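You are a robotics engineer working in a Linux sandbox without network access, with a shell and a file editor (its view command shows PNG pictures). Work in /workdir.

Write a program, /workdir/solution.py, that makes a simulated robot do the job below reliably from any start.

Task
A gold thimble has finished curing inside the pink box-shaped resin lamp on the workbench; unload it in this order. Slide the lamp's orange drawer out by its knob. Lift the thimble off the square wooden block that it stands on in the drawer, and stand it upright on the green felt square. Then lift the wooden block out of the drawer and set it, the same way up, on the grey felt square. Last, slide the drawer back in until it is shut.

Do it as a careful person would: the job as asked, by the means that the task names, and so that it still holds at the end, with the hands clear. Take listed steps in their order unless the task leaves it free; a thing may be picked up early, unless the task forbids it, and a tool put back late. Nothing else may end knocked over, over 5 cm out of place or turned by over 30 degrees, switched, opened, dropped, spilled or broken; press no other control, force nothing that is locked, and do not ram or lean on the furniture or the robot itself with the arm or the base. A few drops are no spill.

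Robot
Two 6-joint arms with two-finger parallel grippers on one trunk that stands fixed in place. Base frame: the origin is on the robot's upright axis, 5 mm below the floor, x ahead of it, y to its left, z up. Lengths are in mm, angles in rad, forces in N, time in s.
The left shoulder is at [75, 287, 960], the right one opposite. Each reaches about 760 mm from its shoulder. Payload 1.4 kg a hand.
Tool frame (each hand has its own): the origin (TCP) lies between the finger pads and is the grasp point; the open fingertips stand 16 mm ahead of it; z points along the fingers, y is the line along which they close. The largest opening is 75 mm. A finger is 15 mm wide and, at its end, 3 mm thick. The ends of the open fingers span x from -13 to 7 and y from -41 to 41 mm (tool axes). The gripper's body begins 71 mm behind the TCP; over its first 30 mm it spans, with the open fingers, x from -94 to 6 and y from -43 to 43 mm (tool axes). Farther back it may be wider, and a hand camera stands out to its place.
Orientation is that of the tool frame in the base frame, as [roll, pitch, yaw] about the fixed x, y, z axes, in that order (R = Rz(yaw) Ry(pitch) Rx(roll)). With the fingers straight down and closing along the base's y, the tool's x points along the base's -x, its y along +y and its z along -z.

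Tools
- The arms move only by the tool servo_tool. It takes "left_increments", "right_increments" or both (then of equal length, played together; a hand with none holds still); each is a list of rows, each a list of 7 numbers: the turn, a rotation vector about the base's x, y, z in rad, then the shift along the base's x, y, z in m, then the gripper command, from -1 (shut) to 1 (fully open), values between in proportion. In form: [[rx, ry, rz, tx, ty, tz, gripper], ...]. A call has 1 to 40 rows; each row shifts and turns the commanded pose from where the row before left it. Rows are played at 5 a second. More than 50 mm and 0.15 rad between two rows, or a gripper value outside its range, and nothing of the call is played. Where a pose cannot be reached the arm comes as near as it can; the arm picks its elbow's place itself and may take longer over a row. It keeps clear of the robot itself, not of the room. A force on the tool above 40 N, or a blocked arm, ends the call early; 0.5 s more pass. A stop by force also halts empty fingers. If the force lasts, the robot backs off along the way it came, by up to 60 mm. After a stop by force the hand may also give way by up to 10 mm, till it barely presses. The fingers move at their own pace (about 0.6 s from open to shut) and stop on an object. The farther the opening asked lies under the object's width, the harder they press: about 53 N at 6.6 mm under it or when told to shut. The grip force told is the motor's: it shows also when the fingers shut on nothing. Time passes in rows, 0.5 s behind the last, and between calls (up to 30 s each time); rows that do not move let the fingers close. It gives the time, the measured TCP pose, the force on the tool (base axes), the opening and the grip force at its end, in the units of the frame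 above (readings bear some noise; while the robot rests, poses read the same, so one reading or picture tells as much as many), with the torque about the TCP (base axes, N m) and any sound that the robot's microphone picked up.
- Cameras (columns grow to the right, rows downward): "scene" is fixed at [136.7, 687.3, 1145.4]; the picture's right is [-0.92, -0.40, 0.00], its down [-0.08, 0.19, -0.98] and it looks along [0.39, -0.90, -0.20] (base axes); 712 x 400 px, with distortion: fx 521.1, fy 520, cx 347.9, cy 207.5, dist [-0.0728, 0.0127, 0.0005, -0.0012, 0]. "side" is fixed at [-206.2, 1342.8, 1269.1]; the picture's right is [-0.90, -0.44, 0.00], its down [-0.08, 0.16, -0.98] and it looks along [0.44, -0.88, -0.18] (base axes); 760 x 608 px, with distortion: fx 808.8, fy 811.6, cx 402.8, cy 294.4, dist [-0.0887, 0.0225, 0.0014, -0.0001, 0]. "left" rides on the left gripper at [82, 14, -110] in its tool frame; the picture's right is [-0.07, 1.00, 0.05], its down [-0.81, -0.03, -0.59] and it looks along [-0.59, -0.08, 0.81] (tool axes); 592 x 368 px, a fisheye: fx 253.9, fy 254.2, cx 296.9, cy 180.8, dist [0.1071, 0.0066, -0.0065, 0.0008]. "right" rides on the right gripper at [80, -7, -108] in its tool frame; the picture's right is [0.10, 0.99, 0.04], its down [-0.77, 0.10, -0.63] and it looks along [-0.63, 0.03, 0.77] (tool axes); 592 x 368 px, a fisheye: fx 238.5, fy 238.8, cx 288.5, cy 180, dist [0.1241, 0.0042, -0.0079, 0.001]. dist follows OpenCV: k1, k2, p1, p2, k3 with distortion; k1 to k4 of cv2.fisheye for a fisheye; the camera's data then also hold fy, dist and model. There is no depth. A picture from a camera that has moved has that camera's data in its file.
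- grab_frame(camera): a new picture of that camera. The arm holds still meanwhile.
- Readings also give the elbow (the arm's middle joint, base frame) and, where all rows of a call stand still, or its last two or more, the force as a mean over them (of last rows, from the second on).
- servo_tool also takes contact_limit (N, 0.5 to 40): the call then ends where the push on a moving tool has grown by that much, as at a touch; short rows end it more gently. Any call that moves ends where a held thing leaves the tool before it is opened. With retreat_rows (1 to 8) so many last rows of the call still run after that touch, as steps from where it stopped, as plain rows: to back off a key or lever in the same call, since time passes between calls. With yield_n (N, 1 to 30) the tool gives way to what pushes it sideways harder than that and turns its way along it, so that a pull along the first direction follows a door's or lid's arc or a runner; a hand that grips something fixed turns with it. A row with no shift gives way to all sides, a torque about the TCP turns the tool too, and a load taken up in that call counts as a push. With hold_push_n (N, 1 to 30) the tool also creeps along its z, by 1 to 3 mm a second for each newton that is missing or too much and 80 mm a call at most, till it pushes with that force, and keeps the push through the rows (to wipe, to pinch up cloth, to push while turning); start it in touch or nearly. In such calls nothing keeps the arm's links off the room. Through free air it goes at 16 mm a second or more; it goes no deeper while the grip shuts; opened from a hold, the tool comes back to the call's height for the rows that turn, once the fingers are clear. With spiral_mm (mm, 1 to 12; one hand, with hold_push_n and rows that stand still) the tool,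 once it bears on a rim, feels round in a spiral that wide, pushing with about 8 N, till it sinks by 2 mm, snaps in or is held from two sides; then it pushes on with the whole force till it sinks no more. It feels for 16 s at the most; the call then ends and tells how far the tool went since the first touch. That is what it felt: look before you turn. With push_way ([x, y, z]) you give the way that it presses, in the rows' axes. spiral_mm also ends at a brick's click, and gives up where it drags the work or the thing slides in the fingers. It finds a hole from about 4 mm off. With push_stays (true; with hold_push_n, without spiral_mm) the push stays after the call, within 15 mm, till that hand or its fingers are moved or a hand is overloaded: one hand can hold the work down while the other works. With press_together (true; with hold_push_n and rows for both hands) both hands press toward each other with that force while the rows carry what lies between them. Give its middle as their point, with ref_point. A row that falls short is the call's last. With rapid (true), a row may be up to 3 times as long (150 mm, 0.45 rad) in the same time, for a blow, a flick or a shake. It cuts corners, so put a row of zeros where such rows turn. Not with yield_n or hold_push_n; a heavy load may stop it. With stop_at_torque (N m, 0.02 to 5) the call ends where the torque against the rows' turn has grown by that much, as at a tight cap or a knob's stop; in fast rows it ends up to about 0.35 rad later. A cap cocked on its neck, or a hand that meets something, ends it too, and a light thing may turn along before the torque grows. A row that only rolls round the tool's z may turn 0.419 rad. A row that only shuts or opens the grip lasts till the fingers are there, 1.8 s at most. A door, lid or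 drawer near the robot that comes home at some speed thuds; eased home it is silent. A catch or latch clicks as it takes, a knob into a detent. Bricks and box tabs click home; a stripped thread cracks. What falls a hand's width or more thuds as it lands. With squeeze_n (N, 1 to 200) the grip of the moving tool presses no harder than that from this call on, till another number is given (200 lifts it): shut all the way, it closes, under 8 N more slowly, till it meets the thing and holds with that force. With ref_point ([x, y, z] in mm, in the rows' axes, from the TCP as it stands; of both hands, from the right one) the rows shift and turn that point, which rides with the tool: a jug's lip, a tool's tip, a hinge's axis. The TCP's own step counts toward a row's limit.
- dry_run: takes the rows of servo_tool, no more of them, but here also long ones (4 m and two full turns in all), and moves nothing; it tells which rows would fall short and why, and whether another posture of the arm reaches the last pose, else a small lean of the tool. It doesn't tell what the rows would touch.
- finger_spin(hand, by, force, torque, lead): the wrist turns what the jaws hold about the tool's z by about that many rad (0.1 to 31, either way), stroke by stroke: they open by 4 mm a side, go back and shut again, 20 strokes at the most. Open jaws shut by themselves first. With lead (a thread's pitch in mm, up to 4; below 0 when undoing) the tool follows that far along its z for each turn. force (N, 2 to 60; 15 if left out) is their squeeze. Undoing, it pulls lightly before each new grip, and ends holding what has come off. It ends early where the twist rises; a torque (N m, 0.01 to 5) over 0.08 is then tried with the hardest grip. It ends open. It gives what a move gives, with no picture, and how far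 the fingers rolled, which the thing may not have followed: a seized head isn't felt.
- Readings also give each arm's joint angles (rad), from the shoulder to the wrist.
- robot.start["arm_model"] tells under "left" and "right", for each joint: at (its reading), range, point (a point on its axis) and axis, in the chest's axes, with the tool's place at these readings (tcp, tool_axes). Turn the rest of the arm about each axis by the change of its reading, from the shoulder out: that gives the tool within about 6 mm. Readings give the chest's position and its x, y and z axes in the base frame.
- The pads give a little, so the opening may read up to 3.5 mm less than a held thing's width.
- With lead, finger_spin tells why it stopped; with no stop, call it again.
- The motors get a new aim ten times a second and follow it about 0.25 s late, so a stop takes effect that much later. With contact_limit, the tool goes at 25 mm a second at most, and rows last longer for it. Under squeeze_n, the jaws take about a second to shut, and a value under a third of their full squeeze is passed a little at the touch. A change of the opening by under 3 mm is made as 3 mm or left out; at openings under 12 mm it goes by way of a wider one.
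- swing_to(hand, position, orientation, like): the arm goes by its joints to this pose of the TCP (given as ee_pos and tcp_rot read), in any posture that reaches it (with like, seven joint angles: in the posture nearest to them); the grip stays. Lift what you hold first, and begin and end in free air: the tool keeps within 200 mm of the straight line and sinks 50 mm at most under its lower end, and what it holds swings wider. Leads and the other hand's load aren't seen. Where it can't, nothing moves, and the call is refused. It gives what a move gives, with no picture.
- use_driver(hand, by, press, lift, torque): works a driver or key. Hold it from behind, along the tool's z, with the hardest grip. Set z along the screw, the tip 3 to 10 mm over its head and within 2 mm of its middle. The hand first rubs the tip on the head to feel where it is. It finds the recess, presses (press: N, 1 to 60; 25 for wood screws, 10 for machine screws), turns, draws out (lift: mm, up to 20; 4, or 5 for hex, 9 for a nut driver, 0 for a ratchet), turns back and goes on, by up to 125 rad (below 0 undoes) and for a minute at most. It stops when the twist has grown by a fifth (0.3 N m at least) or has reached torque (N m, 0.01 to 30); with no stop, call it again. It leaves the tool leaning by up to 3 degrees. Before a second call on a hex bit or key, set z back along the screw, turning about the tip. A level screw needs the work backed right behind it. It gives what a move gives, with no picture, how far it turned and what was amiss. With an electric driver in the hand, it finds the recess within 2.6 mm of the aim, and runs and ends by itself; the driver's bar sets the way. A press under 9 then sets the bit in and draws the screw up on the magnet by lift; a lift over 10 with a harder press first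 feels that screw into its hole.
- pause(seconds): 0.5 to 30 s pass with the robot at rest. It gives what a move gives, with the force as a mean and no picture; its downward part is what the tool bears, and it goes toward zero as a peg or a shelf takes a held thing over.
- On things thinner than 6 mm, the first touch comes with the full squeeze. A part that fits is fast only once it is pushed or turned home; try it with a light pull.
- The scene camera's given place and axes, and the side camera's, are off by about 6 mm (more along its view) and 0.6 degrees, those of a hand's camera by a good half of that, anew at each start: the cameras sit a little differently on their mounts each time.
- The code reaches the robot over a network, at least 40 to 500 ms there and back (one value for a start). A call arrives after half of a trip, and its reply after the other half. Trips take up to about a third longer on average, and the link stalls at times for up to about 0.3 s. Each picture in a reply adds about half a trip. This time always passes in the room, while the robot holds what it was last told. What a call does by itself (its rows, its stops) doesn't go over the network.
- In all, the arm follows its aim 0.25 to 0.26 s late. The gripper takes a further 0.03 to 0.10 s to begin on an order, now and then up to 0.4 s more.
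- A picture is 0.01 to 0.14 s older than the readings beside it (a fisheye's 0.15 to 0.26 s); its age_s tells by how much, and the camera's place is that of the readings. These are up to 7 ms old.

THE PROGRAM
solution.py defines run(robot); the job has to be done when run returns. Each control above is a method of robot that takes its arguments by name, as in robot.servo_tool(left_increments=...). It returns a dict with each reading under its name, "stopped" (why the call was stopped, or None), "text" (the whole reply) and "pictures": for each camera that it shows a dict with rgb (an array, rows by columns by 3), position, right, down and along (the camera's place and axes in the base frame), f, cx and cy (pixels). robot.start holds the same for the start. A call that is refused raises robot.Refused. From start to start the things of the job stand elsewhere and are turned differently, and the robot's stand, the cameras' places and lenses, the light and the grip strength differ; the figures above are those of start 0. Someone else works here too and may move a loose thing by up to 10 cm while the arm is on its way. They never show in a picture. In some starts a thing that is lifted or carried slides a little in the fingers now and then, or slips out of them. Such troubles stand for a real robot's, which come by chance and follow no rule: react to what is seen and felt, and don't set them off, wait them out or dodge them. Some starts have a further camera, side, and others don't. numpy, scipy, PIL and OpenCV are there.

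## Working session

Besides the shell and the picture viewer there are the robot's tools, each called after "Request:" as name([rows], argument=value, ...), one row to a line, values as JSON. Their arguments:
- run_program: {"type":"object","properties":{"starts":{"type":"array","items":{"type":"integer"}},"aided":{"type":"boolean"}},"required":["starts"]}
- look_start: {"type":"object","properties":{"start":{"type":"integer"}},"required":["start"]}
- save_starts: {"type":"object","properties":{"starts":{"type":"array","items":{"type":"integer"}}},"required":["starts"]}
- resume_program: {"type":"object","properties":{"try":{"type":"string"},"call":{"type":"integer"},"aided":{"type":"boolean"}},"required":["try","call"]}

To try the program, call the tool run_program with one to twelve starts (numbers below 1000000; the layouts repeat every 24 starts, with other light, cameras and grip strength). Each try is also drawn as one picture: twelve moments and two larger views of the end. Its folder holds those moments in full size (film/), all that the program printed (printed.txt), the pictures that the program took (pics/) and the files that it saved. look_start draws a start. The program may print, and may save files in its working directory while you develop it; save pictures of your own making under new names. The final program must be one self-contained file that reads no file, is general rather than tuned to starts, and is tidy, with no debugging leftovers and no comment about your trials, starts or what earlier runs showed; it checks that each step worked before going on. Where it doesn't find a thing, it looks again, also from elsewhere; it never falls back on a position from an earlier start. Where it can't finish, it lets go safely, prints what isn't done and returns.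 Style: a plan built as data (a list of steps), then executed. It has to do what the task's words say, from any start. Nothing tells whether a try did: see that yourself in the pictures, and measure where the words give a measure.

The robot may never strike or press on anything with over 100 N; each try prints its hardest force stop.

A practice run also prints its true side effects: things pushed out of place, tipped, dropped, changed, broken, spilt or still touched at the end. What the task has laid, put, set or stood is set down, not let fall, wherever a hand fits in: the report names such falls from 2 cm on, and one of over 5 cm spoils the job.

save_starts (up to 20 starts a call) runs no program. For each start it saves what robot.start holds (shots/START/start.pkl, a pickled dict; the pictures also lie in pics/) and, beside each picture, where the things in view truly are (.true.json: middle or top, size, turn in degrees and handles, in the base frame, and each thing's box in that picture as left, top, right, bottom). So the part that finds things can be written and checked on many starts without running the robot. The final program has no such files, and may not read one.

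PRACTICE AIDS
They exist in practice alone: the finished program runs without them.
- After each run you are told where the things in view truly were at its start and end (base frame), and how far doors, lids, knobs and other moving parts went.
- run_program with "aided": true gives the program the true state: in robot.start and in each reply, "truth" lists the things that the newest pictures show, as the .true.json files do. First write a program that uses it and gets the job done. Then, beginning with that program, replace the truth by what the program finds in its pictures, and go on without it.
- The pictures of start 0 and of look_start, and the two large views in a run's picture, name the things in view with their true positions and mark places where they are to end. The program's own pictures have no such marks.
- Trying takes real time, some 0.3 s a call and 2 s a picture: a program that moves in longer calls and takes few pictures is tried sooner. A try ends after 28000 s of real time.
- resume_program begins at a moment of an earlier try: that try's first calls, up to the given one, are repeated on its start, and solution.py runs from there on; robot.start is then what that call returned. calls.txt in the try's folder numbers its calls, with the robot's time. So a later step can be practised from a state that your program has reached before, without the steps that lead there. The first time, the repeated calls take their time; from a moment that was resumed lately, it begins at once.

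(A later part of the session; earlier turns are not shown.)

Request:
run_program(starts=[12015,12018,12020,12039,12041,12026,12027,12028,12025,12037,12033,12067])

```text
start 12015: the program ran to its end; ended at 1297 s after 565 calls; force stops 0; side effects: print block tipped; picture: runs/057_start12015/film.png
truly, at the start (base frame, mm): resin lamp tray middle [724.0, -68.0, 881.0], slid to 0.0 (shut 0.0, open 105.0); felt patch middle [452.0, -193.0, 865.0], turned -10.0 degrees; printing block middle [729.0, -68.0, 887.0], turned -94.0 degrees; felt patch middle [463.0, 72.0, 865.0], turned 73.0 degrees; resin pendant middle [441.0, -93.0, 866.0], turned -107.0 degrees; resin pendant middle [448.0, -21.0, 866.0], turned -66.0 degrees; felt flower middle [472.0, 179.0, 865.0], turned -96.0 degrees; tape cassette middle [480.0, -360.0, 870.0], turned -135.0 degrees; wooden tag middle [524.0, 259.0, 865.0], turned -108.0 degrees; chipboard tag middle [427.0, -442.0, 864.0], turned -88.0 degrees; label printer text key middle [676.0, -250.0, 914.0], slid to -0.0 (shut 0.0, open 3.0); resin lamp start key middle [716.0, -117.0, 954.0], slid to -0.0 (shut 0.0, open 3.0); label printer print key middle [671.0, -320.0, 914.0], slid to -0.0 (shut 0.0, open 3.0); glue gun dock power switch middle [673.0, 126.0, 887.0], turned to -10.0 degrees (shut -10.0, open 10.0)
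truly, at the end (base frame, mm): resin lamp tray middle [623.0, -60.0, 881.0], slid to 101.3 (shut 0.0, open 105.0); thimble middle [452.0, -193.0, 879.0], turned -96.0 degrees; felt patch middle [452.0, -193.0, 865.0], turned -10.0 degrees; printing block middle [635.0, 45.0, 887.0], turned 50.0 degrees; felt patch middle [463.0, 72.0, 865.0], turned 73.0 degrees; felt flower middle [472.0, 179.0, 865.0], turned -96.0 degrees; wooden tag middle [524.0, 259.0, 865.0], turned -108.0 degrees; tape cassette middle [480.0, -360.0, 870.0], turned -135.0 degrees; resin pendant middle [441.0, -93.0, 866.0], turned -107.0 degrees; chipboard tag middle [427.0, -442.0, 864.0], turned -88.0 degrees; resin pendant middle [448.0, -21.0, 866.0], turned -66.0 degrees; label printer text key middle [676.0, -250.0, 914.0], slid to -0.0 (shut 0.0, open 3.0); label printer print key middle [671.0, -320.0, 914.0], slid to -0.0 (shut 0.0, open 3.0); rubber stamp middle [605.0, -453.0, 897.0], turned -112.0 degrees; glue gun dock power switch middle [673.0, 126.0, 887.0], turned to -10.0 degrees (shut -10.0, open 10.0); leather patch middle [493.0, 531.0, 864.0], turned -94.0 degrees
truly, parts that move: resin lamp tray slides from 0 (shut) to 105 (open) mm: 0 at the start, 0 to 101.3 on the way, 101.3 at the end; label printer text key slides from 0 (shut) to 3 (open) mm: -0 at the start, -0 to -0 on the way, -0 at the end; resin lamp start key slides from 0 (shut) to 3 (open) mm: -0 at the start, -0 to -0 on the way, -0 at the end; label printer print key slides from 0 (shut) to 3 (open) mm: -0 at the start, -0 to -0 on the way, -0 at the end; glue gun dock power switch turns from -10 (shut) to 10 (open) degrees: -10 at the start, -10 to -10 on the way, -10 at the end; glue gun trigger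 slides from 0 (shut) to 9 (open) mm: -0 at the start, -0 to -0 on the way, -0 at the end; embosser crank turns from 0 (shut) to 1080 (open) degrees: 0 at the start, 0 to 0 on the way, 0 at the end; label printer lid turns from 0 (shut) to 100 (open) degrees: -0 at the start, -0 to -0 on the way, -0 at the end
Done: find the lamp and the felts
Done: slide the drawer out
Done: stand the thimble on the green felt
Done: move the thimble inward if it is at its felt's edge
Trouble with 'set the block on the grey felt': stopped in row 8 (right hand): the held thing left the tool; the commanded pose is now the measured one
Trouble with 'set the block on the grey felt': the block is not to be found
Trouble with 'set the block on the grey felt': the block is not to be found
Trouble with 'set the block on the grey felt': the left hand has stopped short
Trouble with 'set the block on the grey felt': no hand can get there
Trouble with 'set the block on the grey felt': the block is not to be found
Trouble with 'set the block on the grey felt': the block is not to be found
Trouble with 'set the block on the grey felt': the block is not to be found
Trouble with 'set the block on the grey felt': the block is not to be found
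Not done: set the block on the grey felt; move the block inward if it is at its felt's edge; slide the drawer shut; see that the thimble still stands on its felt; see that the block is still on its felt; see that the block is the same way up

start 12018: the program ran to its end; ended at 204 s after 153 calls; force stops 0; side effects: none; picture: runs/057_start12018/film.png
truly, at the start (base frame, mm): resin lamp tray middle [704.0, 10.0, 880.0], slid to 0.0 (shut 0.0, open 105.0); thimble middle [710.0, 9.0, 910.0], turned -92.0 degrees; felt patch middle [479.0, -119.0, 864.0], turned 141.0 degrees; printing block middle [710.0, 9.0, 886.0], turned -92.0 degrees; felt patch middle [524.0, 218.0, 864.0], turned 160.0 degrees; resin pendant middle [417.0, 40.0, 865.0], turned -45.0 degrees; resin pendant middle [420.0, -26.0, 865.0], turned -151.0 degrees; felt flower middle [432.0, 236.0, 864.0], turned -90.0 degrees; tape cassette middle [517.0, -286.0, 869.0], turned -54.0 degrees; chipboard tag middle [451.0, -378.0, 863.0], turned -113.0 degrees; wooden tag middle [456.0, 383.0, 864.0], turned -150.0 degrees; glue gun dock power switch middle [646.0, 202.0, 886.0], turned to -10.0 degrees (shut -10.0, open 10.0); label printer text key middle [663.0, -174.0, 913.0], slid to -0.0 (shut 0.0, open 3.0); label printer print key middle [661.0, -244.0, 913.0], slid to -0.0 (shut 0.0, open 3.0)
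truly, at the end (base frame, mm): resin lamp tray middle [703.0, 10.0, 880.0], slid to 0.0 (shut 0.0, open 105.0); thimble middle [480.0, -118.0, 878.0], turned -98.0 degrees; felt patch middle [479.0, -119.0, 864.0], turned 141.0 degrees; printing block middle [526.0, 219.0, 879.0], turned -101.0 degrees; felt patch middle [524.0, 218.0, 864.0], turned 160.0 degrees; felt flower middle [432.0, 236.0, 864.0], turned -90.0 degrees; tape cassette middle [517.0, -286.0, 869.0], turned -54.0 degrees; wooden tag middle [456.0, 383.0, 864.0], turned -150.0 degrees; chipboard tag middle [451.0, -378.0, 863.0], turned -113.0 degrees; resin pendant middle [417.0, 40.0, 865.0], turned -45.0 degrees; resin pendant middle [420.0, -26.0, 865.0], turned -151.0 degrees; glue gun dock power switch middle [646.0, 202.0, 886.0], turned to -10.0 degrees (shut -10.0, open 10.0); rubber stamp middle [526.0, -458.0, 896.0], turned -70.0 degrees; label printer print key middle [661.0, -244.0, 913.0], slid to -0.0 (shut 0.0, open 3.0); label printer text key middle [663.0, -174.0, 913.0], slid to -0.0 (shut 0.0, open 3.0); glue gun trigger middle [697.0, 230.0, 961.0], slid to -0.0 (shut 0.0, open 9.0)
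truly, parts that move: resin lamp tray slides from 0 (shut) to 105 (open) mm: 0 at the start, 0 to 105 on the way, 0 at the end; glue gun dock power switch turns from -10 (shut) to 10 (open) degrees: -10 at the start, -10 to -10 on the way, -10 at the end; label printer text key slides from 0 (shut) to 3 (open) mm: -0 at the start, -0 to -0 on the way, -0 at the end; label printer print key slides from 0 (shut) to 3 (open) mm: -0 at the start, -0 to -0 on the way, -0 at the end; glue gun trigger slides from 0 (shut) to 9 (open) mm: -0 at the start, -0 to -0 on the way, -0 at the end; resin lamp start key slides from 0 (shut) to 3 (open) mm: -0 at the start, -0 to -0 on the way, -0 at the end; embosser crank turns from 0 (shut) to 1080 (open) degrees: 0 at the start, 0 to 0 on the way, 0 at the end
Done: find the lamp and the felts
Done: slide the drawer out
Done: stand the thimble on the green felt
Done: move the thimble inward if it is at its felt's edge
Done: set the block on the grey felt
Done: move the block inward if it is at its felt's edge
Done: slide the drawer shut
Done: see that the thimble still stands on its felt
Done: see that the block is still on its felt
Done: see that the block is the same way up

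start 12020: the program ran to its end; ended at 224 s after 151 calls; force stops 0; side effects: none; picture: runs/057_start12020/film.png
truly, at the start (base frame, mm): resin lamp tray middle [670.0, -39.0, 879.0], slid to 0.0 (shut 0.0, open 105.0); thimble middle [676.0, -38.0, 909.0], turned -89.0 degrees; felt patch middle [396.0, -224.0, 863.0], turned 43.0 degrees; printing block middle [676.0, -38.0, 885.0], turned -89.0 degrees; felt patch middle [407.0, 85.0, 863.0], turned -89.0 degrees; resin pendant middle [387.0, -81.0, 863.0], turned -89.0 degrees; felt flower middle [381.0, 182.0, 862.0], turned -86.0 degrees; resin pendant middle [408.0, -16.0, 863.0], turned -120.0 degrees; wooden tag middle [384.0, 238.0, 862.0], turned -67.0 degrees; tape cassette middle [485.0, -400.0, 868.0], turned -93.0 degrees; label printer text key middle [638.0, -224.0, 911.0], slid to -0.0 (shut 0.0, open 3.0); glue gun dock power switch middle [603.0, 151.0, 884.0], turned to -10.0 degrees (shut -10.0, open 10.0); label printer print key middle [639.0, -294.0, 911.0], slid to -0.0 (shut 0.0, open 3.0); resin lamp start key middle [666.0, -89.0, 951.0], slid to -0.0 (shut 0.0, open 3.0); chipboard tag middle [434.0, -493.0, 861.0], turned -95.0 degrees; glue gun trigger middle [653.0, 181.0, 959.0], slid to -0.0 (shut 0.0, open 9.0)
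truly, at the end (base frame, mm): resin lamp tray middle [671.0, -37.0, 879.0], slid to 0.0 (shut 0.0, open 105.0); thimble middle [398.0, -224.0, 877.0], turned -102.0 degrees; felt patch middle [396.0, -224.0, 863.0], turned 43.0 degrees; printing block middle [407.0, 82.0, 877.0], turned -42.0 degrees; felt patch middle [407.0, 85.0, 863.0], turned -89.0 degrees; wooden tag middle [384.0, 238.0, 862.0], turned -67.0 degrees; felt flower middle [381.0, 182.0, 862.0], turned -86.0 degrees; resin pendant middle [387.0, -81.0, 863.0], turned -89.0 degrees; tape cassette middle [485.0, -400.0, 868.0], turned -93.0 degrees; glue gun dock power switch middle [603.0, 151.0, 884.0], turned to -10.0 degrees (shut -10.0, open 10.0); glue gun trigger middle [653.0, 181.0, 959.0], slid to -0.0 (shut 0.0, open 9.0); label printer text key middle [638.0, -224.0, 911.0], slid to -0.0 (shut 0.0, open 3.0); label printer print key middle [639.0, -294.0, 911.0], slid to -0.0 (shut 0.0, open 3.0); resin pendant middle [408.0, -16.0, 863.0], turned -120.0 degrees; glue gun middle [678.0, 182.0, 949.0], turned -89.0 degrees; glue gun dock middle [648.0, 181.0, 880.0], turned -89.0 degrees
truly, parts that move: resin lamp tray slides from 0 (shut) to 105 (open) mm: 0 at the start, 0 to 105 on the way, 0 at the end; label printer text key slides from 0 (shut) to 3 (open) mm: -0 at the start, -0 to -0 on the way, -0 at the end; glue gun dock power switch turns from -10 (shut) to 10 (open) degrees: -10 at the start, -10 to -10 on the way, -10 at the end; label printer print key slides from 0 (shut) to 3 (open) mm: -0 at the start, -0 to -0 on the way, -0 at the end; resin lamp start key slides from 0 (shut) to 3 (open) mm: -0 at the start, -0 to -0 on the way, -0 at the end; glue gun trigger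 slides from 0 (shut) to 9 (open) mm: -0 at the start, -0 to -0 on the way, -0 at the end; embosser crank turns from 0 (shut) to 1080 (open) degrees: 0 at the start, 0 to 0 on the way, 0 at the end; embosser roller turns from 0 (shut) to 360 (open) degrees: 0 at the start, 0 to 0 on the way, 0 at the end
Done: find the lamp and the felts
Done: slide the drawer out
Done: stand the thimble on the green felt
Done: move the thimble inward if it is at its felt's edge
Done: set the block on the grey felt
Done: move the block inward if it is at its felt's edge
Done: slide the drawer shut
Done: see that the thimble still stands on its felt
Done: see that the block is still on its felt
Done: see that the block is the same way up

start 12039: the program ran to its end; ended at 198 s after 152 calls; force stops 0; side effects: none; picture: runs/057_start12039/film.png
truly, at the start (base frame, mm): resin lamp tray middle [724.0, -68.0, 881.0], slid to 0.0 (shut 0.0, open 105.0); felt patch middle [452.0, -193.0, 865.0], turned -10.0 degrees; printing block middle [729.0, -68.0, 887.0], turned -94.0 degrees; felt patch middle [463.0, 72.0, 865.0], turned 73.0 degrees; resin pendant middle [441.0, -93.0, 866.0], turned -107.0 degrees; resin pendant middle [448.0, -21.0, 866.0], turned -66.0 degrees; felt flower middle [472.0, 179.0, 865.0], turned -96.0 degrees; tape cassette middle [480.0, -360.0, 870.0], turned -135.0 degrees; wooden tag middle [524.0, 259.0, 865.0], turned -108.0 degrees; chipboard tag middle [427.0, -442.0, 864.0], turned -88.0 degrees; label printer text key middle [676.0, -250.0, 914.0], slid to -0.0 (shut 0.0, open 3.0); resin lamp start key middle [716.0, -117.0, 954.0], slid to -0.0 (shut 0.0, open 3.0); label printer print key middle [671.0, -320.0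, 914.0], slid to -0.0 (shut 0.0, open 3.0); glue gun dock power switch middle [673.0, 126.0, 887.0], turned to -10.0 degrees (shut -10.0, open 10.0)
truly, at the end (base frame, mm): resin lamp tray middle [724.0, -67.0, 881.0], slid to 0.0 (shut 0.0, open 105.0); thimble middle [455.0, -192.0, 879.0], turned -99.0 degrees; felt patch middle [452.0, -192.0, 865.0], turned -10.0 degrees; printing block middle [467.0, 77.0, 880.0], turned -49.0 degrees; felt patch middle [463.0, 72.0, 865.0], turned 73.0 degrees; felt flower middle [472.0, 179.0, 865.0], turned -96.0 degrees; wooden tag middle [524.0, 259.0, 865.0], turned -108.0 degrees; tape cassette middle [480.0, -360.0, 870.0], turned -135.0 degrees; resin pendant middle [441.0, -93.0, 866.0], turned -107.0 degrees; chipboard tag middle [427.0, -442.0, 864.0], turned -88.0 degrees; resin pendant middle [448.0, -21.0, 866.0], turned -66.0 degrees; label printer text key middle [676.0, -250.0, 914.0], slid to -0.0 (shut 0.0, open 3.0); label printer print key middle [671.0, -320.0, 914.0], slid to -0.0 (shut 0.0, open 3.0); glue gun dock power switch middle [673.0, 126.0, 887.0], turned to -10.0 degrees (shut -10.0, open 10.0); rubber stamp middle [605.0, -453.0, 897.0], turned -112.0 degrees; leather patch middle [493.0, 531.0, 864.0], turned -94.0 degrees
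truly, parts that move: resin lamp tray slides from 0 (shut) to 105 (open) mm: 0 at the start, 0 to 101.2 on the way, 0 at the end; label printer text key slides from 0 (shut) to 3 (open) mm: -0 at the start, -0 to -0 on the way, -0 at the end; resin lamp start key slides from 0 (shut) to 3 (open) mm: -0 at the start, -0 to -0 on the way, -0 at the end; label printer print key slides from 0 (shut) to 3 (open) mm: -0 at the start, -0 to -0 on the way, -0 at the end; glue gun dock power switch turns from -10 (shut) to 10 (open) degrees: -10 at the start, -10 to -10 on the way, -10 at the end; glue gun trigger slides from 0 (shut) to 9 (open) mm: -0 at the start, -0 to -0 on the way, -0 at the end; embosser crank turns from 0 (shut) to 1080 (open) degrees: 0 at the start, 0 to 0 on the way, 0 at the end
Done: find the lamp and the felts
Done: slide the drawer out
Done: stand the thimble on the green felt
Done: move the thimble inward if it is at its felt's edge
Done: set the block on the grey felt
Done: move the block inward if it is at its felt's edge
Done: slide the drawer shut
Done: see that the thimble still stands on its felt
Done: see that the block is still on its felt
Done: see that the block is the same way up

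start 12041: the program ran to its end; ended at 269 s after 164 calls; force stops 0; side effects: none; picture: runs/057_start12041/film.png
truly, at the start (base frame, mm): resin lamp tray middle [680.0, -50.0, 874.0], slid to 0.0 (shut 0.0, open 105.0); felt patch middle [492.0, -56.0, 858.0], turned -86.0 degrees; printing block middle [686.0, -51.0, 880.0], turned -95.0 degrees; felt patch middle [483.0, 98.0, 858.0], turned -48.0 degrees; resin pendant middle [399.0, 3.0, 859.0], turned -126.0 degrees; resin pendant middle [405.0, -63.0, 859.0], turned -95.0 degrees; felt flower middle [432.0, 199.0, 858.0], turned -93.0 degrees; tape cassette middle [428.0, -341.0, 863.0], turned -88.0 degrees; wooden tag middle [467.0, 322.0, 858.0], turned -37.0 degrees; chipboard tag middle [402.0, -415.0, 857.0], turned -92.0 degrees; glue gun dock power switch middle [631.0, 144.0, 880.0], turned to -10.0 degrees (shut -10.0, open 10.0); label printer text key middle [630.0, -232.0, 907.0], slid to -0.0 (shut 0.0, open 3.0); label printer print key middle [624.0, -302.0, 907.0], slid to -0.0 (shut 0.0, open 3.0); glue gun trigger middle [684.0, 170.0, 955.0], slid to -0.0 (shut 0.0, open 9.0); rubber stamp middle [541.0, -405.0, 890.0], turned -153.0 degrees
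truly, at the end (base frame, mm): resin lamp tray middle [679.0, -50.0, 874.0], slid to 0.0 (shut 0.0, open 105.0); thimble middle [489.0, -56.0, 872.0], turned -94.0 degrees; felt patch middle [492.0, -56.0, 858.0], turned -86.0 degrees; printing block middle [480.0, 97.0, 873.0], turned -47.0 degrees; felt patch middle [483.0, 98.0, 858.0], turned -48.0 degrees; felt flower middle [432.0, 199.0, 858.0], turned -93.0 degrees; tape cassette middle [428.0, -341.0, 863.0], turned -88.0 degrees; wooden tag middle [467.0, 322.0, 858.0], turned -37.0 degrees; resin pendant middle [405.0, -63.0, 859.0], turned -95.0 degrees; chipboard tag middle [402.0, -415.0, 857.0], turned -92.0 degrees; label printer text key middle [630.0, -232.0, 907.0], slid to -0.0 (shut 0.0, open 3.0); rubber stamp middle [541.0, -405.0, 890.0], turned -153.0 degrees; label printer print key middle [624.0, -302.0, 907.0], slid to -0.0 (shut 0.0, open 3.0); resin pendant middle [399.0, 3.0, 859.0], turned -126.0 degrees; glue gun dock power switch middle [631.0, 144.0, 880.0], turned to -10.0 degrees (shut -10.0, open 10.0); glue gun trigger middle [684.0, 170.0, 955.0], slid to -0.0 (shut 0.0, open 9.0)
truly, parts that move: resin lamp tray slides from 0 (shut) to 105 (open) mm: 0 at the start, 0 to 103.1 on the way, 0 at the end; glue gun dock power switch turns from -10 (shut) to 10 (open) degrees: -10 at the start, -10 to -10 on the way, -10 at the end; label printer text key slides from 0 (shut) to 3 (open) mm: -0 at the start, -0 to -0 on the way, -0 at the end; label printer print key slides from 0 (shut) to 3 (open) mm: -0 at the start, -0 to -0 on the way, -0 at the end; glue gun trigger slides from 0 (shut) to 9 (open) mm: -0 at the start, -0 to -0 on the way, -0 at the end; embosser crank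 turns from 0 (shut) to 1080 (open) degrees: 0 at the start, 0 to 0 on the way, 0 at the end; resin lamp start key slides from 0 (shut) to 3 (open) mm: -0 at the start, -0 to -0 on the way, -0 at the end
Done: find the lamp and the felts
Done: slide the drawer out
Done: stand the thimble on the green felt
Done: move the thimble inward if it is at its felt's edge
Done: set the block on the grey felt
Done: move the block inward if it is at its felt's edge
Done: slide the drawer shut
Done: see that the thimble still stands on its felt
Done: see that the block is still on its felt
Done: see that the block is the same way up

start 12026: the program ran to its end; ended at 215 s after 151 calls; force stops 0; side effects: none; picture: runs/057_start12026/film.png
truly, at the start (base frame, mm): resin lamp tray middle [669.0, -110.0, 876.0], slid to 0.0 (shut 0.0, open 105.0); thimble middle [674.0, -111.0, 904.0], turned -95.0 degrees; felt patch middle [383.0, -257.0, 859.0], turned 39.0 degrees; printing block middle [674.0, -111.0, 882.0], turned -95.0 degrees; felt patch middle [520.0, 7.0, 859.0], turned 144.0 degrees; resin pendant middle [395.0, -140.0, 860.0], turned -41.0 degrees; wooden tag middle [462.0, 216.0, 859.0], turned -62.0 degrees; resin pendant middle [392.0, -57.0, 860.0], turned -66.0 degrees; felt flower middle [421.0, 135.0, 859.0], turned -96.0 degrees; leather patch middle [445.0, 491.0, 859.0], turned -95.0 degrees; tape cassette middle [460.0, -375.0, 865.0], turned -143.0 degrees; chipboard tag middle [353.0, -472.0, 858.0], turned -93.0 degrees; embosser crank middle [580.0, 470.0, 915.0], turned to 0.0 degrees (shut 0.0, open 1080.0); leather patch middle [453.0, 581.0, 859.0], turned -95.0 degrees; label printer text key middle [619.0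, -292.0, 908.0], slid to -0.0 (shut 0.0, open 3.0); resin lamp start key middle [660.0, -160.0, 948.0], slid to -0.0 (shut 0.0, open 3.0)
truly, at the end (base frame, mm): resin lamp tray middle [670.0, -110.0, 876.0], slid to 0.0 (shut 0.0, open 105.0); thimble middle [384.0, -255.0, 873.0], turned -107.0 degrees; felt patch middle [383.0, -257.0, 859.0], turned 39.0 degrees; printing block middle [523.0, 14.0, 874.0], turned -28.0 degrees; felt patch middle [520.0, 7.0, 859.0], turned 144.0 degrees; wooden tag middle [462.0, 216.0, 859.0], turned -62.0 degrees; felt flower middle [421.0, 135.0, 859.0], turned -96.0 degrees; resin pendant middle [395.0, -140.0, 860.0], turned -41.0 degrees; tape cassette middle [460.0, -375.0, 865.0], turned -143.0 degrees; resin pendant middle [392.0, -57.0, 860.0], turned -66.0 degrees; label printer text key middle [619.0, -292.0, 908.0], slid to -0.0 (shut 0.0, open 3.0); chipboard tag middle [353.0, -472.0, 858.0], turned -93.0 degrees; label printer print key middle [613.0, -361.0, 908.0], slid to -0.0 (shut 0.0, open 3.0); glue gun dock power switch middle [621.0, 85.0, 881.0], turned to -10.0 degrees (shut -10.0, open 10.0); leather patch middle [445.0, 491.0, 859.0], turned -95.0 degrees; glue gun trigger middle [673.0, 110.0, 956.0], slid to -0.0 (shut 0.0, open 9.0)
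truly, parts that move: resin lamp tray slides from 0 (shut) to 105 (open) mm: 0 at the start, 0 to 103.7 on the way, 0 at the end; embosser crank turns from 0 (shut) to 1080 (open) degrees: 0 at the start, 0 to 0 on the way, 0 at the end; label printer text key slides from 0 (shut) to 3 (open) mm: -0 at the start, -0 to -0 on the way, -0 at the end; resin lamp start key slides from 0 (shut) to 3 (open) mm: -0 at the start, -0 to -0 on the way, -0 at the end; glue gun dock power switch turns from -10 (shut) to 10 (open) degrees: -10 at the start, -10 to -10 on the way, -10 at the end; glue gun trigger slides from 0 (shut) to 9 (open) mm: -0 at the start, -0 to -0 on the way, -0 at the end; label printer print key slides from 0 (shut) to 3 (open) mm: -0 at the start, -0 to -0 on the way, -0 at the end; embosser roller turns from 0 (shut) to 360 (open) degrees: 0 at the start, 0 to 0 on the way, 0 at the end
Done: find the lamp and the felts
Done: slide the drawer out
Done: stand the thimble on the green felt
Done: move the thimble inward if it is at its felt's edge
Done: set the block on the grey felt
Done: move the block inward if it is at its felt's edge
Done: slide the drawer shut
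Done: see that the thimble still stands on its felt
Done: see that the block is still on its felt
Done: see that the block is the same way up

start 12027: the program ran to its end; ended at 206 s after 153 calls; force stops 0; side effects: none; picture: runs/057_start12027/film.png
truly, at the start (base frame, mm): resin lamp tray middle [701.0, -37.0, 881.0], slid to 0.0 (shut 0.0, open 105.0); felt patch middle [412.0, -173.0, 865.0], turned 43.0 degrees; printing block middle [706.0, -37.0, 887.0], turned -89.0 degrees; felt patch middle [502.0, 70.0, 865.0], turned 30.0 degrees; resin pendant middle [416.0, -18.0, 866.0], turned -76.0 degrees; felt flower middle [421.0, 168.0, 865.0], turned -90.0 degrees; resin pendant middle [436.0, -85.0, 866.0], turned -89.0 degrees; wooden tag middle [438.0, 241.0, 865.0], turned -92.0 degrees; tape cassette middle [513.0, -321.0, 870.0], turned -72.0 degrees; glue gun dock power switch middle [632.0, 152.0, 887.0], turned to -10.0 degrees (shut -10.0, open 10.0); glue gun trigger middle [682.0, 183.0, 962.0], slid to -0.0 (shut 0.0, open 9.0)
truly, at the end (base frame, mm): resin lamp tray middle [700.0, -37.0, 881.0], slid to 0.0 (shut 0.0, open 105.0); thimble middle [413.0, -173.0, 878.0], turned -93.0 degrees; felt patch middle [412.0, -173.0, 865.0], turned 43.0 degrees; printing block middle [502.0, 73.0, 880.0], turned -50.0 degrees; felt patch middle [503.0, 71.0, 865.0], turned 30.0 degrees; wooden tag middle [438.0, 241.0, 865.0], turned -92.0 degrees; felt flower middle [421.0, 168.0, 865.0], turned -90.0 degrees; tape cassette middle [513.0, -321.0, 870.0], turned -72.0 degrees; resin pendant middle [436.0, -85.0, 866.0], turned -89.0 degrees; resin pendant middle [416.0, -18.0, 866.0], turned -76.0 degrees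; glue gun dock power switch middle [632.0, 152.0, 887.0], turned to -10.0 degrees (shut -10.0, open 10.0); glue gun trigger middle [682.0, 183.0, 962.0], slid to -0.0 (shut 0.0, open 9.0); label printer text key middle [669.0, -223.0, 914.0], slid to -0.0 (shut 0.0, open 3.0); chipboard tag middle [489.0, -495.0, 864.0], turned -87.0 degrees; label printer print key middle [671.0, -293.0, 914.0], slid to -0.0 (shut 0.0, open 3.0); glue gun middle [707.0, 183.0, 951.0], turned -89.0 degrees
truly, parts that move: resin lamp tray slides from 0 (shut) to 105 (open) mm: 0 at the start, 0 to 105 on the way, 0 at the end; glue gun dock power switch turns from -10 (shut) to 10 (open) degrees: -10 at the start, -10 to -10 on the way, -10 at the end; glue gun trigger slides from 0 (shut) to 9 (open) mm: -0 at the start, -0 to -0 on the way, -0 at the end; embosser crank turns from 0 (shut) to 1080 (open) degrees: 0 at the start, 0 to 0 on the way, 0 at the end; embosser roller turns from 0 (shut) to 360 (open) degrees: 0 at the start, 0 to 0 on the way, 0 at the end; label printer text key slides from 0 (shut) to 3 (open) mm: -0 at the start, -0 to -0 on the way, -0 at the end; label printer print key slides from 0 (shut) to 3 (open) mm: -0 at the start, -0 to -0 on the way, -0 at the end; resin lamp start key slides from 0 (shut) to 3 (open) mm: -0 at the start, -0 to -0 on the way, -0 at the end
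Done: find the lamp and the felts
Done: slide the drawer out
Done: stand the thimble on the green felt
Done: move the thimble inward if it is at its felt's edge
Done: set the block on the grey felt
Done: move the block inward if it is at its felt's edge
Done: slide the drawer shut
Done: see that the thimble still stands on its felt
Done: see that the block is still on its felt
Done: see that the block is the same way up

start 12028: the program ran to its end; ended at 228 s after 150 calls; force stops 0; side effects: none; picture: runs/057_start12028/film.png
truly, at the start (base frame, mm): resin lamp tray middle [692.0, -113.0, 876.0], slid to 0.0 (shut 0.0, open 105.0); felt patch middle [446.0, -286.0, 860.0], turned 74.0 degrees; printing block middle [698.0, -113.0, 882.0], turned -96.0 degrees; felt patch middle [536.0, 5.0, 860.0], turned -12.0 degrees; resin pendant middle [405.0, -127.0, 860.0], turned -72.0 degrees; felt flower middle [436.0, 127.0, 859.0], turned -92.0 degrees; tape cassette middle [436.0, -430.0, 865.0], turned -106.0 degrees; resin pendant middle [414.0, -58.0, 860.0], turned -124.0 degrees; wooden tag middle [444.0, 252.0, 859.0], turned -66.0 degrees; chipboard tag middle [410.0, -510.0, 858.0], turned -100.0 degrees; label printer text key middle [638.0, -293.0, 909.0], slid to -0.0 (shut 0.0, open 3.0); label printer print key middle [631.0, -363.0, 908.0], slid to -0.0 (shut 0.0, open 3.0); rubber stamp middle [501.0, -544.0, 892.0], turned -69.0 degrees; resin lamp start key middle [682.0, -162.0, 948.0], slid to -0.0 (shut 0.0, open 3.0); label printer middle [672.0, -332.0, 883.0], turned -96.0 degrees; glue gun dock power switch middle [648.0, 83.0, 881.0], turned to -10.0 degrees (shut -10.0, open 10.0)
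truly, at the end (base frame, mm): resin lamp tray middle [692.0, -113.0, 876.0], slid to 0.0 (shut 0.0, open 105.0); thimble middle [447.0, -286.0, 874.0], turned -113.0 degrees; felt patch middle [446.0, -286.0, 860.0], turned 74.0 degrees; printing block middle [539.0, 10.0, 875.0], turned -12.0 degrees; felt patch middle [536.0, 5.0, 860.0], turned -12.0 degrees; wooden tag middle [444.0, 252.0, 859.0], turned -66.0 degrees; resin pendant middle [405.0, -127.0, 860.0], turned -72.0 degrees; felt flower middle [436.0, 127.0, 859.0], turned -92.0 degrees; resin pendant middle [414.0, -58.0, 860.0], turned -124.0 degrees; tape cassette middle [436.0, -430.0, 865.0], turned -106.0 degrees; label printer text key middle [638.0, -293.0, 909.0], slid to -0.0 (shut 0.0, open 3.0); label printer print key middle [631.0, -363.0, 908.0], slid to -0.0 (shut 0.0, open 3.0); resin lamp start key middle [682.0, -162.0, 949.0], slid to -0.0 (shut 0.0, open 3.0); leather patch middle [482.0, 493.0, 859.0], turned -96.0 degrees; chipboard tag middle [410.0, -510.0, 858.0], turned -100.0 degrees; embosser crank middle [616.0, 469.0, 915.0], turned to 0.0 degrees (shut 0.0, open 1080.0)
truly, parts that move: resin lamp tray slides from 0 (shut) to 105 (open) mm: 0 at the start, 0 to 104.5 on the way, 0 at the end; label printer text key slides from 0 (shut) to 3 (open) mm: -0 at the start, -0 to -0 on the way, -0 at the end; label printer print key slides from 0 (shut) to 3 (open) mm: -0 at the start, -0 to -0 on the way, -0 at the end; resin lamp start key slides from 0 (shut) to 3 (open) mm: -0 at the start, -0 to -0 on the way, -0 at the end; glue gun dock power switch turns from -10 (shut) to 10 (open) degrees: -10 at the start, -10 to -10 on the way, -10 at the end; embosser crank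 turns from 0 (shut) to 1080 (open) degrees: 0 at the start, 0 to 0 on the way, 0 at the end; glue gun trigger slides from 0 (shut) to 9 (open) mm: -0 at the start, -0 to -0 on the way, -0 at the end
Done: find the lamp and the felts
Done: slide the drawer out
Done: stand the thimble on the green felt
Done: move the thimble inward if it is at its felt's edge
Done: set the block on the grey felt
Done: move the block inward if it is at its felt's edge
Done: slide the drawer shut
Done: see that the thimble still stands on its felt
Done: see that the block is still on its felt
Done: see that the block is the same way up

start 12025: the program ran to its end; ended at 190 s after 148 calls; force stops 0; side effects: none; picture: runs/057_start12025/film.png
truly, at the start (base frame, mm): resin lamp tray middle [666.0, 16.0, 878.0], slid to 0.0 (shut 0.0, open 105.0); thimble middle [672.0, 17.0, 908.0], turned -85.0 degrees; felt patch middle [456.0, -229.0, 862.0], turned -167.0 degrees; printing block middle [672.0, 17.0, 884.0], turned -85.0 degrees; felt patch middle [424.0, 137.0, 862.0], turned 164.0 degrees; leather patch middle [343.0, 570.0, 861.0], turned -85.0 degrees; resin pendant middle [388.0, -54.0, 863.0], turned -68.0 degrees; resin pendant middle [402.0, 19.0, 863.0], turned -103.0 degrees; embosser crank middle [479.0, 572.0, 918.0], turned to 0.0 degrees (shut 0.0, open 1080.0); leather patch middle [335.0, 660.0, 861.0], turned -85.0 degrees; wooden tag middle [426.0, 284.0, 862.0], turned -141.0 degrees; felt flower middle [370.0, 205.0, 862.0], turned -88.0 degrees; embosser roller middle [573.0, 580.0, 933.0], turned to 0.0 degrees (shut 0.0, open 360.0); tape cassette middle [490.0, -343.0, 867.0], turned -54.0 degrees; embosser bed middle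 [566.0, 655.0, 895.0], slid to 0.0 (shut 0.0, open 200.0); chipboard tag middle [422.0, -433.0, 861.0], turned -96.0 degrees
truly, at the end (base frame, mm): resin lamp tray middle [666.0, 17.0, 878.0], slid to 0.0 (shut 0.0, open 105.0); thimble middle [454.0, -229.0, 876.0], turned -105.0 degrees; felt patch middle [456.0, -229.0, 862.0], turned -167.0 degrees; printing block middle [417.0, 139.0, 877.0], turned -116.0 degrees; felt patch middle [424.0, 137.0, 862.0], turned 164.0 degrees; felt flower middle [370.0, 205.0, 862.0], turned -88.0 degrees; wooden tag middle [426.0, 284.0, 862.0], turned -141.0 degrees; tape cassette middle [490.0, -343.0, 867.0], turned -54.0 degrees; resin pendant middle [388.0, -54.0, 863.0], turned -68.0 degrees; glue gun dock power switch middle [585.0, 200.0, 884.0], turned to -10.0 degrees (shut -10.0, open 10.0); glue gun trigger middle [633.0, 234.0, 959.0], slid to -0.0 (shut 0.0, open 9.0); chipboard tag middle [422.0, -433.0, 861.0], turned -96.0 degrees; resin pendant middle [402.0, 19.0, 863.0], turned -103.0 degrees; glue gun middle [658.0, 236.0, 948.0], turned -85.0 degrees; rubber stamp middle [527.0, -439.0, 894.0], turned -108.0 degrees; glue gun dock middle [628.0, 234.0, 879.0], turned -85.0 degrees
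truly, parts that move: resin lamp tray slides from 0 (shut) to 105 (open) mm: 0 at the start, 0 to 97.9 on the way, 0 at the end; embosser crank turns from 0 (shut) to 1080 (open) degrees: 0 at the start, 0 to 0 on the way, 0 at the end; embosser roller turns from 0 (shut) to 360 (open) degrees: 0 at the start, 0 to 0 on the way, 0 at the end; embosser bed slides from 0 (shut) to 200 (open) mm: 0 at the start, 0 to 0 on the way, 0 at the end; glue gun dock power switch turns from -10 (shut) to 10 (open) degrees: -10 at the start, -10 to -10 on the way, -10 at the end; glue gun trigger slides from 0 (shut) to 9 (open) mm: -0 at the start, -0 to -0 on the way, -0 at the end; label printer print key slides from 0 (shut) to 3 (open) mm: -0 at the start, -0 to -0 on the way, -0 at the end; resin lamp start key slides from 0 (shut) to 3 (open) mm: -0 at the start, -0 to -0 on the way, -0 at the end
Done: find the lamp and the felts
Done: slide the drawer out
Done: stand the thimble on the green felt
Done: move the thimble inward if it is at its felt's edge
Done: set the block on the grey felt
Done: move the block inward if it is at its felt's edge
Done: slide the drawer shut
Done: see that the thimble still stands on its felt
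Done: see that the block is still on its felt
Done: see that the block is the same way up

start 12037: the program ran to its end; ended at 226 s after 147 calls; force stops 0; side effects: none; picture: runs/057_start12037/film.png
truly, at the start (base frame, mm): resin lamp tray middle [671.0, 57.0, 871.0], slid to 0.0 (shut 0.0, open 105.0); thimble middle [677.0, 57.0, 900.0], turned -88.0 degrees; felt patch middle [407.0, -197.0, 854.0], turned -136.0 degrees; printing block middle [677.0, 57.0, 877.0], turned -88.0 degrees; felt patch middle [486.0, 258.0, 854.0], turned 105.0 degrees; resin pendant middle [387.0, 72.0, 855.0], turned -67.0 degrees; felt flower middle [380.0, 271.0, 854.0], turned -92.0 degrees; resin pendant middle [394.0, -5.0, 855.0], turned -135.0 degrees; wooden tag middle [414.0, 359.0, 854.0], turned -95.0 degrees; glue gun dock power switch middle [601.0, 245.0, 876.0], turned to -10.0 degrees (shut -10.0, open 10.0); tape cassette middle [520.0, -250.0, 860.0], turned -109.0 degrees; glue gun trigger middle [650.0, 276.0, 951.0], slid to -0.0 (shut 0.0, open 9.0); chipboard tag middle [441.0, -375.0, 853.0], turned -64.0 degrees; resin lamp start key middle [669.0, 7.0, 943.0], slid to -0.0 (shut 0.0, open 3.0); glue gun dock middle [645.0, 276.0, 872.0], turned -88.0 degrees; glue gun middle [675.0, 277.0, 941.0], turned -88.0 degrees
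truly, at the end (base frame, mm): resin lamp tray middle [670.0, 56.0, 871.0], slid to 0.0 (shut 0.0, open 105.0); thimble middle [407.0, -197.0, 869.0], turned -103.0 degrees; felt patch middle [407.0, -197.0, 854.0], turned -135.0 degrees; printing block middle [488.0, 259.0, 869.0], turned -96.0 degrees; felt patch middle [486.0, 258.0, 854.0], turned 105.0 degrees; felt flower middle [380.0, 271.0, 854.0], turned -92.0 degrees; wooden tag middle [414.0, 359.0, 854.0], turned -95.0 degrees; tape cassette middle [520.0, -250.0, 860.0], turned -109.0 degrees; chipboard tag middle [441.0, -375.0, 853.0], turned -64.0 degrees; resin pendant middle [387.0, 72.0, 855.0], turned -67.0 degrees; glue gun dock power switch middle [601.0, 245.0, 876.0], turned to -10.0 degrees (shut -10.0, open 10.0); glue gun trigger middle [650.0, 276.0, 951.0], slid to -0.0 (shut 0.0, open 9.0); rubber stamp middle [593.0, -334.0, 887.0], turned -78.0 degrees; resin pendant middle [394.0, -5.0, 855.0], turned -135.0 degrees; glue gun middle [675.0, 277.0, 941.0], turned -88.0 degrees; label printer print key middle [645.0, -199.0, 903.0], slid to -0.0 (shut 0.0, open 3.0)
truly, parts that move: resin lamp tray slides from 0 (shut) to 105 (open) mm: 0 at the start, 0 to 104.7 on the way, 0 at the end; glue gun dock power switch turns from -10 (shut) to 10 (open) degrees: -10 at the start, -10 to -10 on the way, -10 at the end; glue gun trigger slides from 0 (shut) to 9 (open) mm: -0 at the start, -0 to -0 on the way, -0 at the end; resin lamp start key slides from 0 (shut) to 3 (open) mm: -0 at the start, -0 to -0 on the way, -0 at the end; label printer text key slides from 0 (shut) to 3 (open) mm: -0 at the start, -0 to -0 on the way, -0 at the end; label printer print key slides from 0 (shut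) to 3 (open) mm: -0 at the start, -0 to -0 on the way, -0 at the end; embosser crank turns from 0 (shut) to 1080 (open) degrees: 0 at the start, 0 to 0 on the way, 0 at the end; label printer lid turns from 0 (shut) to 100 (open) degrees: -0 at the start, -0 to -0 on the way, -0 at the end
Done: find the lamp and the felts
Done: slide the drawer out
Done: stand the thimble on the green felt
Done: move the thimble inward if it is at its felt's edge
Done: set the block on the grey felt
Done: move the block inward if it is at its felt's edge
Done: slide the drawer shut
Done: see that the thimble still stands on its felt
Done: see that the block is still on its felt
Done: see that the block is the same way up

start 12033: the program ran to its end; ended at 274 s after 159 calls; force stops 0; side effects: none; picture: runs/057_start12033/film.png
truly, at the start (base frame, mm): resin lamp tray middle [715.0, -46.0, 887.0], slid to 0.0 (shut 0.0, open 105.0); felt patch middle [538.0, -86.0, 870.0], turned 142.0 degrees; printing block middle [721.0, -46.0, 893.0], turned -91.0 degrees; felt patch middle [438.0, 94.0, 870.0], turned 89.0 degrees; resin pendant middle [427.0, -86.0, 871.0], turned -37.0 degrees; wooden tag middle [460.0, 293.0, 870.0], turned -100.0 degrees; felt flower middle [441.0, 192.0, 870.0], turned -87.0 degrees; resin pendant middle [432.0, -13.0, 871.0], turned -128.0 degrees; tape cassette middle [515.0, -327.0, 876.0], turned -109.0 degrees; leather patch middle [455.0, 540.0, 870.0], turned -91.0 degrees; embosser crank middle [590.0, 527.0, 926.0], turned to 0.0 degrees (shut 0.0, open 1080.0); label printer text key middle [677.0, -230.0, 919.0], slid to -0.0 (shut 0.0, open 3.0); leather patch middle [457.0, 630.0, 870.0], turned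 -91.0 degrees; chipboard tag middle [461.0, -486.0, 869.0], turned -75.0 degrees; glue gun dock power switch middle [655.0, 146.0, 892.0], turned to -10.0 degrees (shut -10.0, open 10.0); resin lamp start key middle [710.0, -96.0, 959.0], slid to -0.0 (shut 0.0, open 3.0)
truly, at the end (base frame, mm): resin lamp tray middle [716.0, -46.0, 887.0], slid to 0.0 (shut 0.0, open 105.0); thimble middle [533.0, -90.0, 885.0], turned -76.0 degrees; felt patch middle [538.0, -86.0, 870.0], turned 142.0 degrees; printing block middle [438.0, 92.0, 885.0], turned -44.0 degrees; felt patch middle [438.0, 94.0, 870.0], turned 89.0 degrees; felt flower middle [441.0, 192.0, 870.0], turned -87.0 degrees; wooden tag middle [460.0, 293.0, 870.0], turned -100.0 degrees; tape cassette middle [515.0, -327.0, 876.0], turned -109.0 degrees; resin pendant middle [427.0, -86.0, 871.0], turned -37.0 degrees; resin pendant middle [432.0, -13.0, 871.0], turned -128.0 degrees; label printer text key middle [677.0, -230.0, 919.0], slid to -0.0 (shut 0.0, open 3.0); chipboard tag middle [461.0, -486.0, 869.0], turned -75.0 degrees; label printer print key middle [675.0, -300.0, 919.0], slid to -0.0 (shut 0.0, open 3.0); glue gun dock power switch middle [655.0, 146.0, 892.0], turned to -10.0 degrees (shut -10.0, open 10.0); glue gun trigger middle [706.0, 174.0, 967.0], slid to -0.0 (shut 0.0, open 9.0); rubber stamp middle [640.0, -437.0, 903.0], turned -110.0 degrees
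truly, parts that move: resin lamp tray slides from 0 (shut) to 105 (open) mm: 0 at the start, 0 to 103.3 on the way, 0 at the end; embosser crank turns from 0 (shut) to 1080 (open) degrees: 0 at the start, 0 to 0 on the way, 0 at the end; label printer text key slides from 0 (shut) to 3 (open) mm: -0 at the start, -0 to -0 on the way, -0 at the end; glue gun dock power switch turns from -10 (shut) to 10 (open) degrees: -10 at the start, -10 to -10 on the way, -10 at the end; resin lamp start key slides from 0 (shut) to 3 (open) mm: -0 at the start, -0 to -0 on the way, -0 at the end; glue gun trigger slides from 0 (shut) to 9 (open) mm: -0 at the start, -0 to -0 on the way, -0 at the end; label printer print key slides from 0 (shut) to 3 (open) mm: -0 at the start, -0 to -0 on the way, -0 at the end
Done: find the lamp and the felts
Done: slide the drawer out
Done: stand the thimble on the green felt
Done: move the thimble inward if it is at its felt's edge
Done: set the block on the grey felt
Done: move the block inward if it is at its felt's edge
Done: slide the drawer shut
Done: see that the thimble still stands on its felt
Done: see that the block is still on its felt
Done: see that the block is the same way up

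start 12067: the program ran to its end; ended at 309 s after 192 calls; force stops 0; side effects: none; picture: runs/057_start12067/film.png
truly, at the start (base frame, mm): resin lamp tray middle [731.0, 35.0, 886.0], slid to 0.0 (shut 0.0, open 105.0); thimble middle [737.0, 35.0, 914.0], turned -83.0 degrees; felt patch middle [574.0, 8.0, 870.0], turned -10.0 degrees; printing block middle [737.0, 35.0, 892.0], turned -83.0 degrees; felt patch middle [521.0, 218.0, 870.0], turned -96.0 degrees; felt flower middle [428.0, 210.0, 869.0], turned -82.0 degrees; resin pendant middle [467.0, 29.0, 870.0], turned -132.0 degrees; resin pendant middle [477.0, -32.0, 870.0], turned -84.0 degrees; wooden tag middle [411.0, 374.0, 869.0], turned -107.0 degrees; glue gun dock power switch middle [645.0, 216.0, 891.0], turned to -10.0 degrees (shut -10.0, open 10.0); glue gun trigger middle [692.0, 252.0, 966.0], slid to -0.0 (shut 0.0, open 9.0); tape cassette middle [567.0, -362.0, 875.0], turned -48.0 degrees; glue gun dock middle [687.0, 251.0, 887.0], turned -83.0 degrees; glue gun middle [717.0, 255.0, 956.0], turned -83.0 degrees
truly, at the end (base frame, mm): resin lamp tray middle [732.0, 35.0, 886.0], slid to 0.0 (shut 0.0, open 105.0); thimble middle [556.0, 14.0, 883.0], turned -58.0 degrees; felt patch middle [574.0, 8.0, 870.0], turned -9.0 degrees; printing block middle [523.0, 218.0, 884.0], turned -99.0 degrees; felt patch middle [521.0, 218.0, 870.0], turned -96.0 degrees; felt flower middle [428.0, 210.0, 869.0], turned -82.0 degrees; wooden tag middle [411.0, 374.0, 869.0], turned -107.0 degrees; resin pendant middle [477.0, -32.0, 870.0], turned -84.0 degrees; tape cassette middle [567.0, -362.0, 875.0], turned -48.0 degrees; resin pendant middle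 [467.0, 29.0, 870.0], turned -132.0 degrees; glue gun dock power switch middle [645.0, 216.0, 891.0], turned to -10.0 degrees (shut -10.0, open 10.0); chipboard tag middle [531.0, -441.0, 868.0], turned -75.0 degrees; glue gun trigger middle [692.0, 252.0, 966.0], slid to -0.0 (shut 0.0, open 9.0); glue gun middle [717.0, 255.0, 956.0], turned -83.0 degrees; rubber stamp middle [621.0, -443.0, 902.0], turned -89.0 degrees; glue gun dock middle [687.0, 251.0, 887.0], turned -83.0 degrees
truly, parts that move: resin lamp tray slides from 0 (shut) to 105 (open) mm: 0 at the start, 0 to 100.9 on the way, 0 at the end; glue gun dock power switch turns from -10 (shut) to 10 (open) degrees: -10 at the start, -10 to -10 on the way, -10 at the end; glue gun trigger slides from 0 (shut) to 9 (open) mm: -0 at the start, -0 to -0 on the way, -0 at the end; embosser crank turns from 0 (shut) to 1080 (open) degrees: 0 at the start, 0 to 0 on the way, 0 at the end; embosser roller turns from 0 (shut) to 360 (open) degrees: 0 at the start, 0 to 0 on the way, 0 at the end; resin lamp start key slides from 0 (shut) to 3 (open) mm: -0 at the start, -0 to -0 on the way, -0 at the end; label printer text key slides from 0 (shut) to 3 (open) mm: -0 at the start, -0 to -0 on the way, -0 at the end; label printer print key slides from 0 (shut) to 3 (open) mm: -0 at the start, -0 to -0 on the way, -0 at the end
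Done: find the lamp and the felts
Done: slide the drawer out
Done: stand the thimble on the green felt
Done: move the thimble inward if it is at its felt's edge
Done: set the block on the grey felt
Done: move the block inward if it is at its felt's edge
Trouble with 'slide the drawer shut': the lamp goes along with the drawer
Done: slide the drawer shut
Done: see that the thimble still stands on its felt
Done: see that the block is still on its felt
Done: see that the block is the same way up
```

```bash
cd /workdir && python ends.py 057 && ls runs | tail -20 && ls runs/057_start12015 && cat runs/057_start12015/printed.txt
```

```text
054_start12000
054_start12003
054_start12007
054_start12010
055_start12003
055_start12007
055_start12013
056_start12015
057_start12015
057_start12018
057_start12020
057_start12025
057_start12026
057_start12027
057_start12028
057_start12033
057_start12037
057_start12039
057_start12041
057_start12067
calls.txt
film
film.png
pics
printed.txt
solution.py
Done: find the lamp and the felts
Done: slide the drawer out
Done: stand the thimble on the green felt
Done: move the thimble inward if it is at its felt's edge
Trouble with 'set the block on the grey felt': stopped in row 8 (right hand): the held thing left the tool; the commanded pose is now the measured one
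Trouble with 'set the block on the grey felt': the block is not to be found
Trouble with 'set the block on the grey felt': the block is not to be found
Trouble with 'set the block on the grey felt': the left hand has stopped short
Trouble with 'set the block on the grey felt': no hand can get there
Trouble with 'set the block on the grey felt': the block is not to be found
Trouble with 'set the block on the grey felt': the block is not to be found
Trouble with 'set the block on the grey felt': the block is not to be found
Trouble with 'set the block on the grey felt': the block is not to be found
Not done: set the block on the grey felt; move the block inward if it is at its felt's edge; slide the drawer shut; see that the thimble still stands on its felt; see that the block is still on its felt; see that the block is the same way up
```

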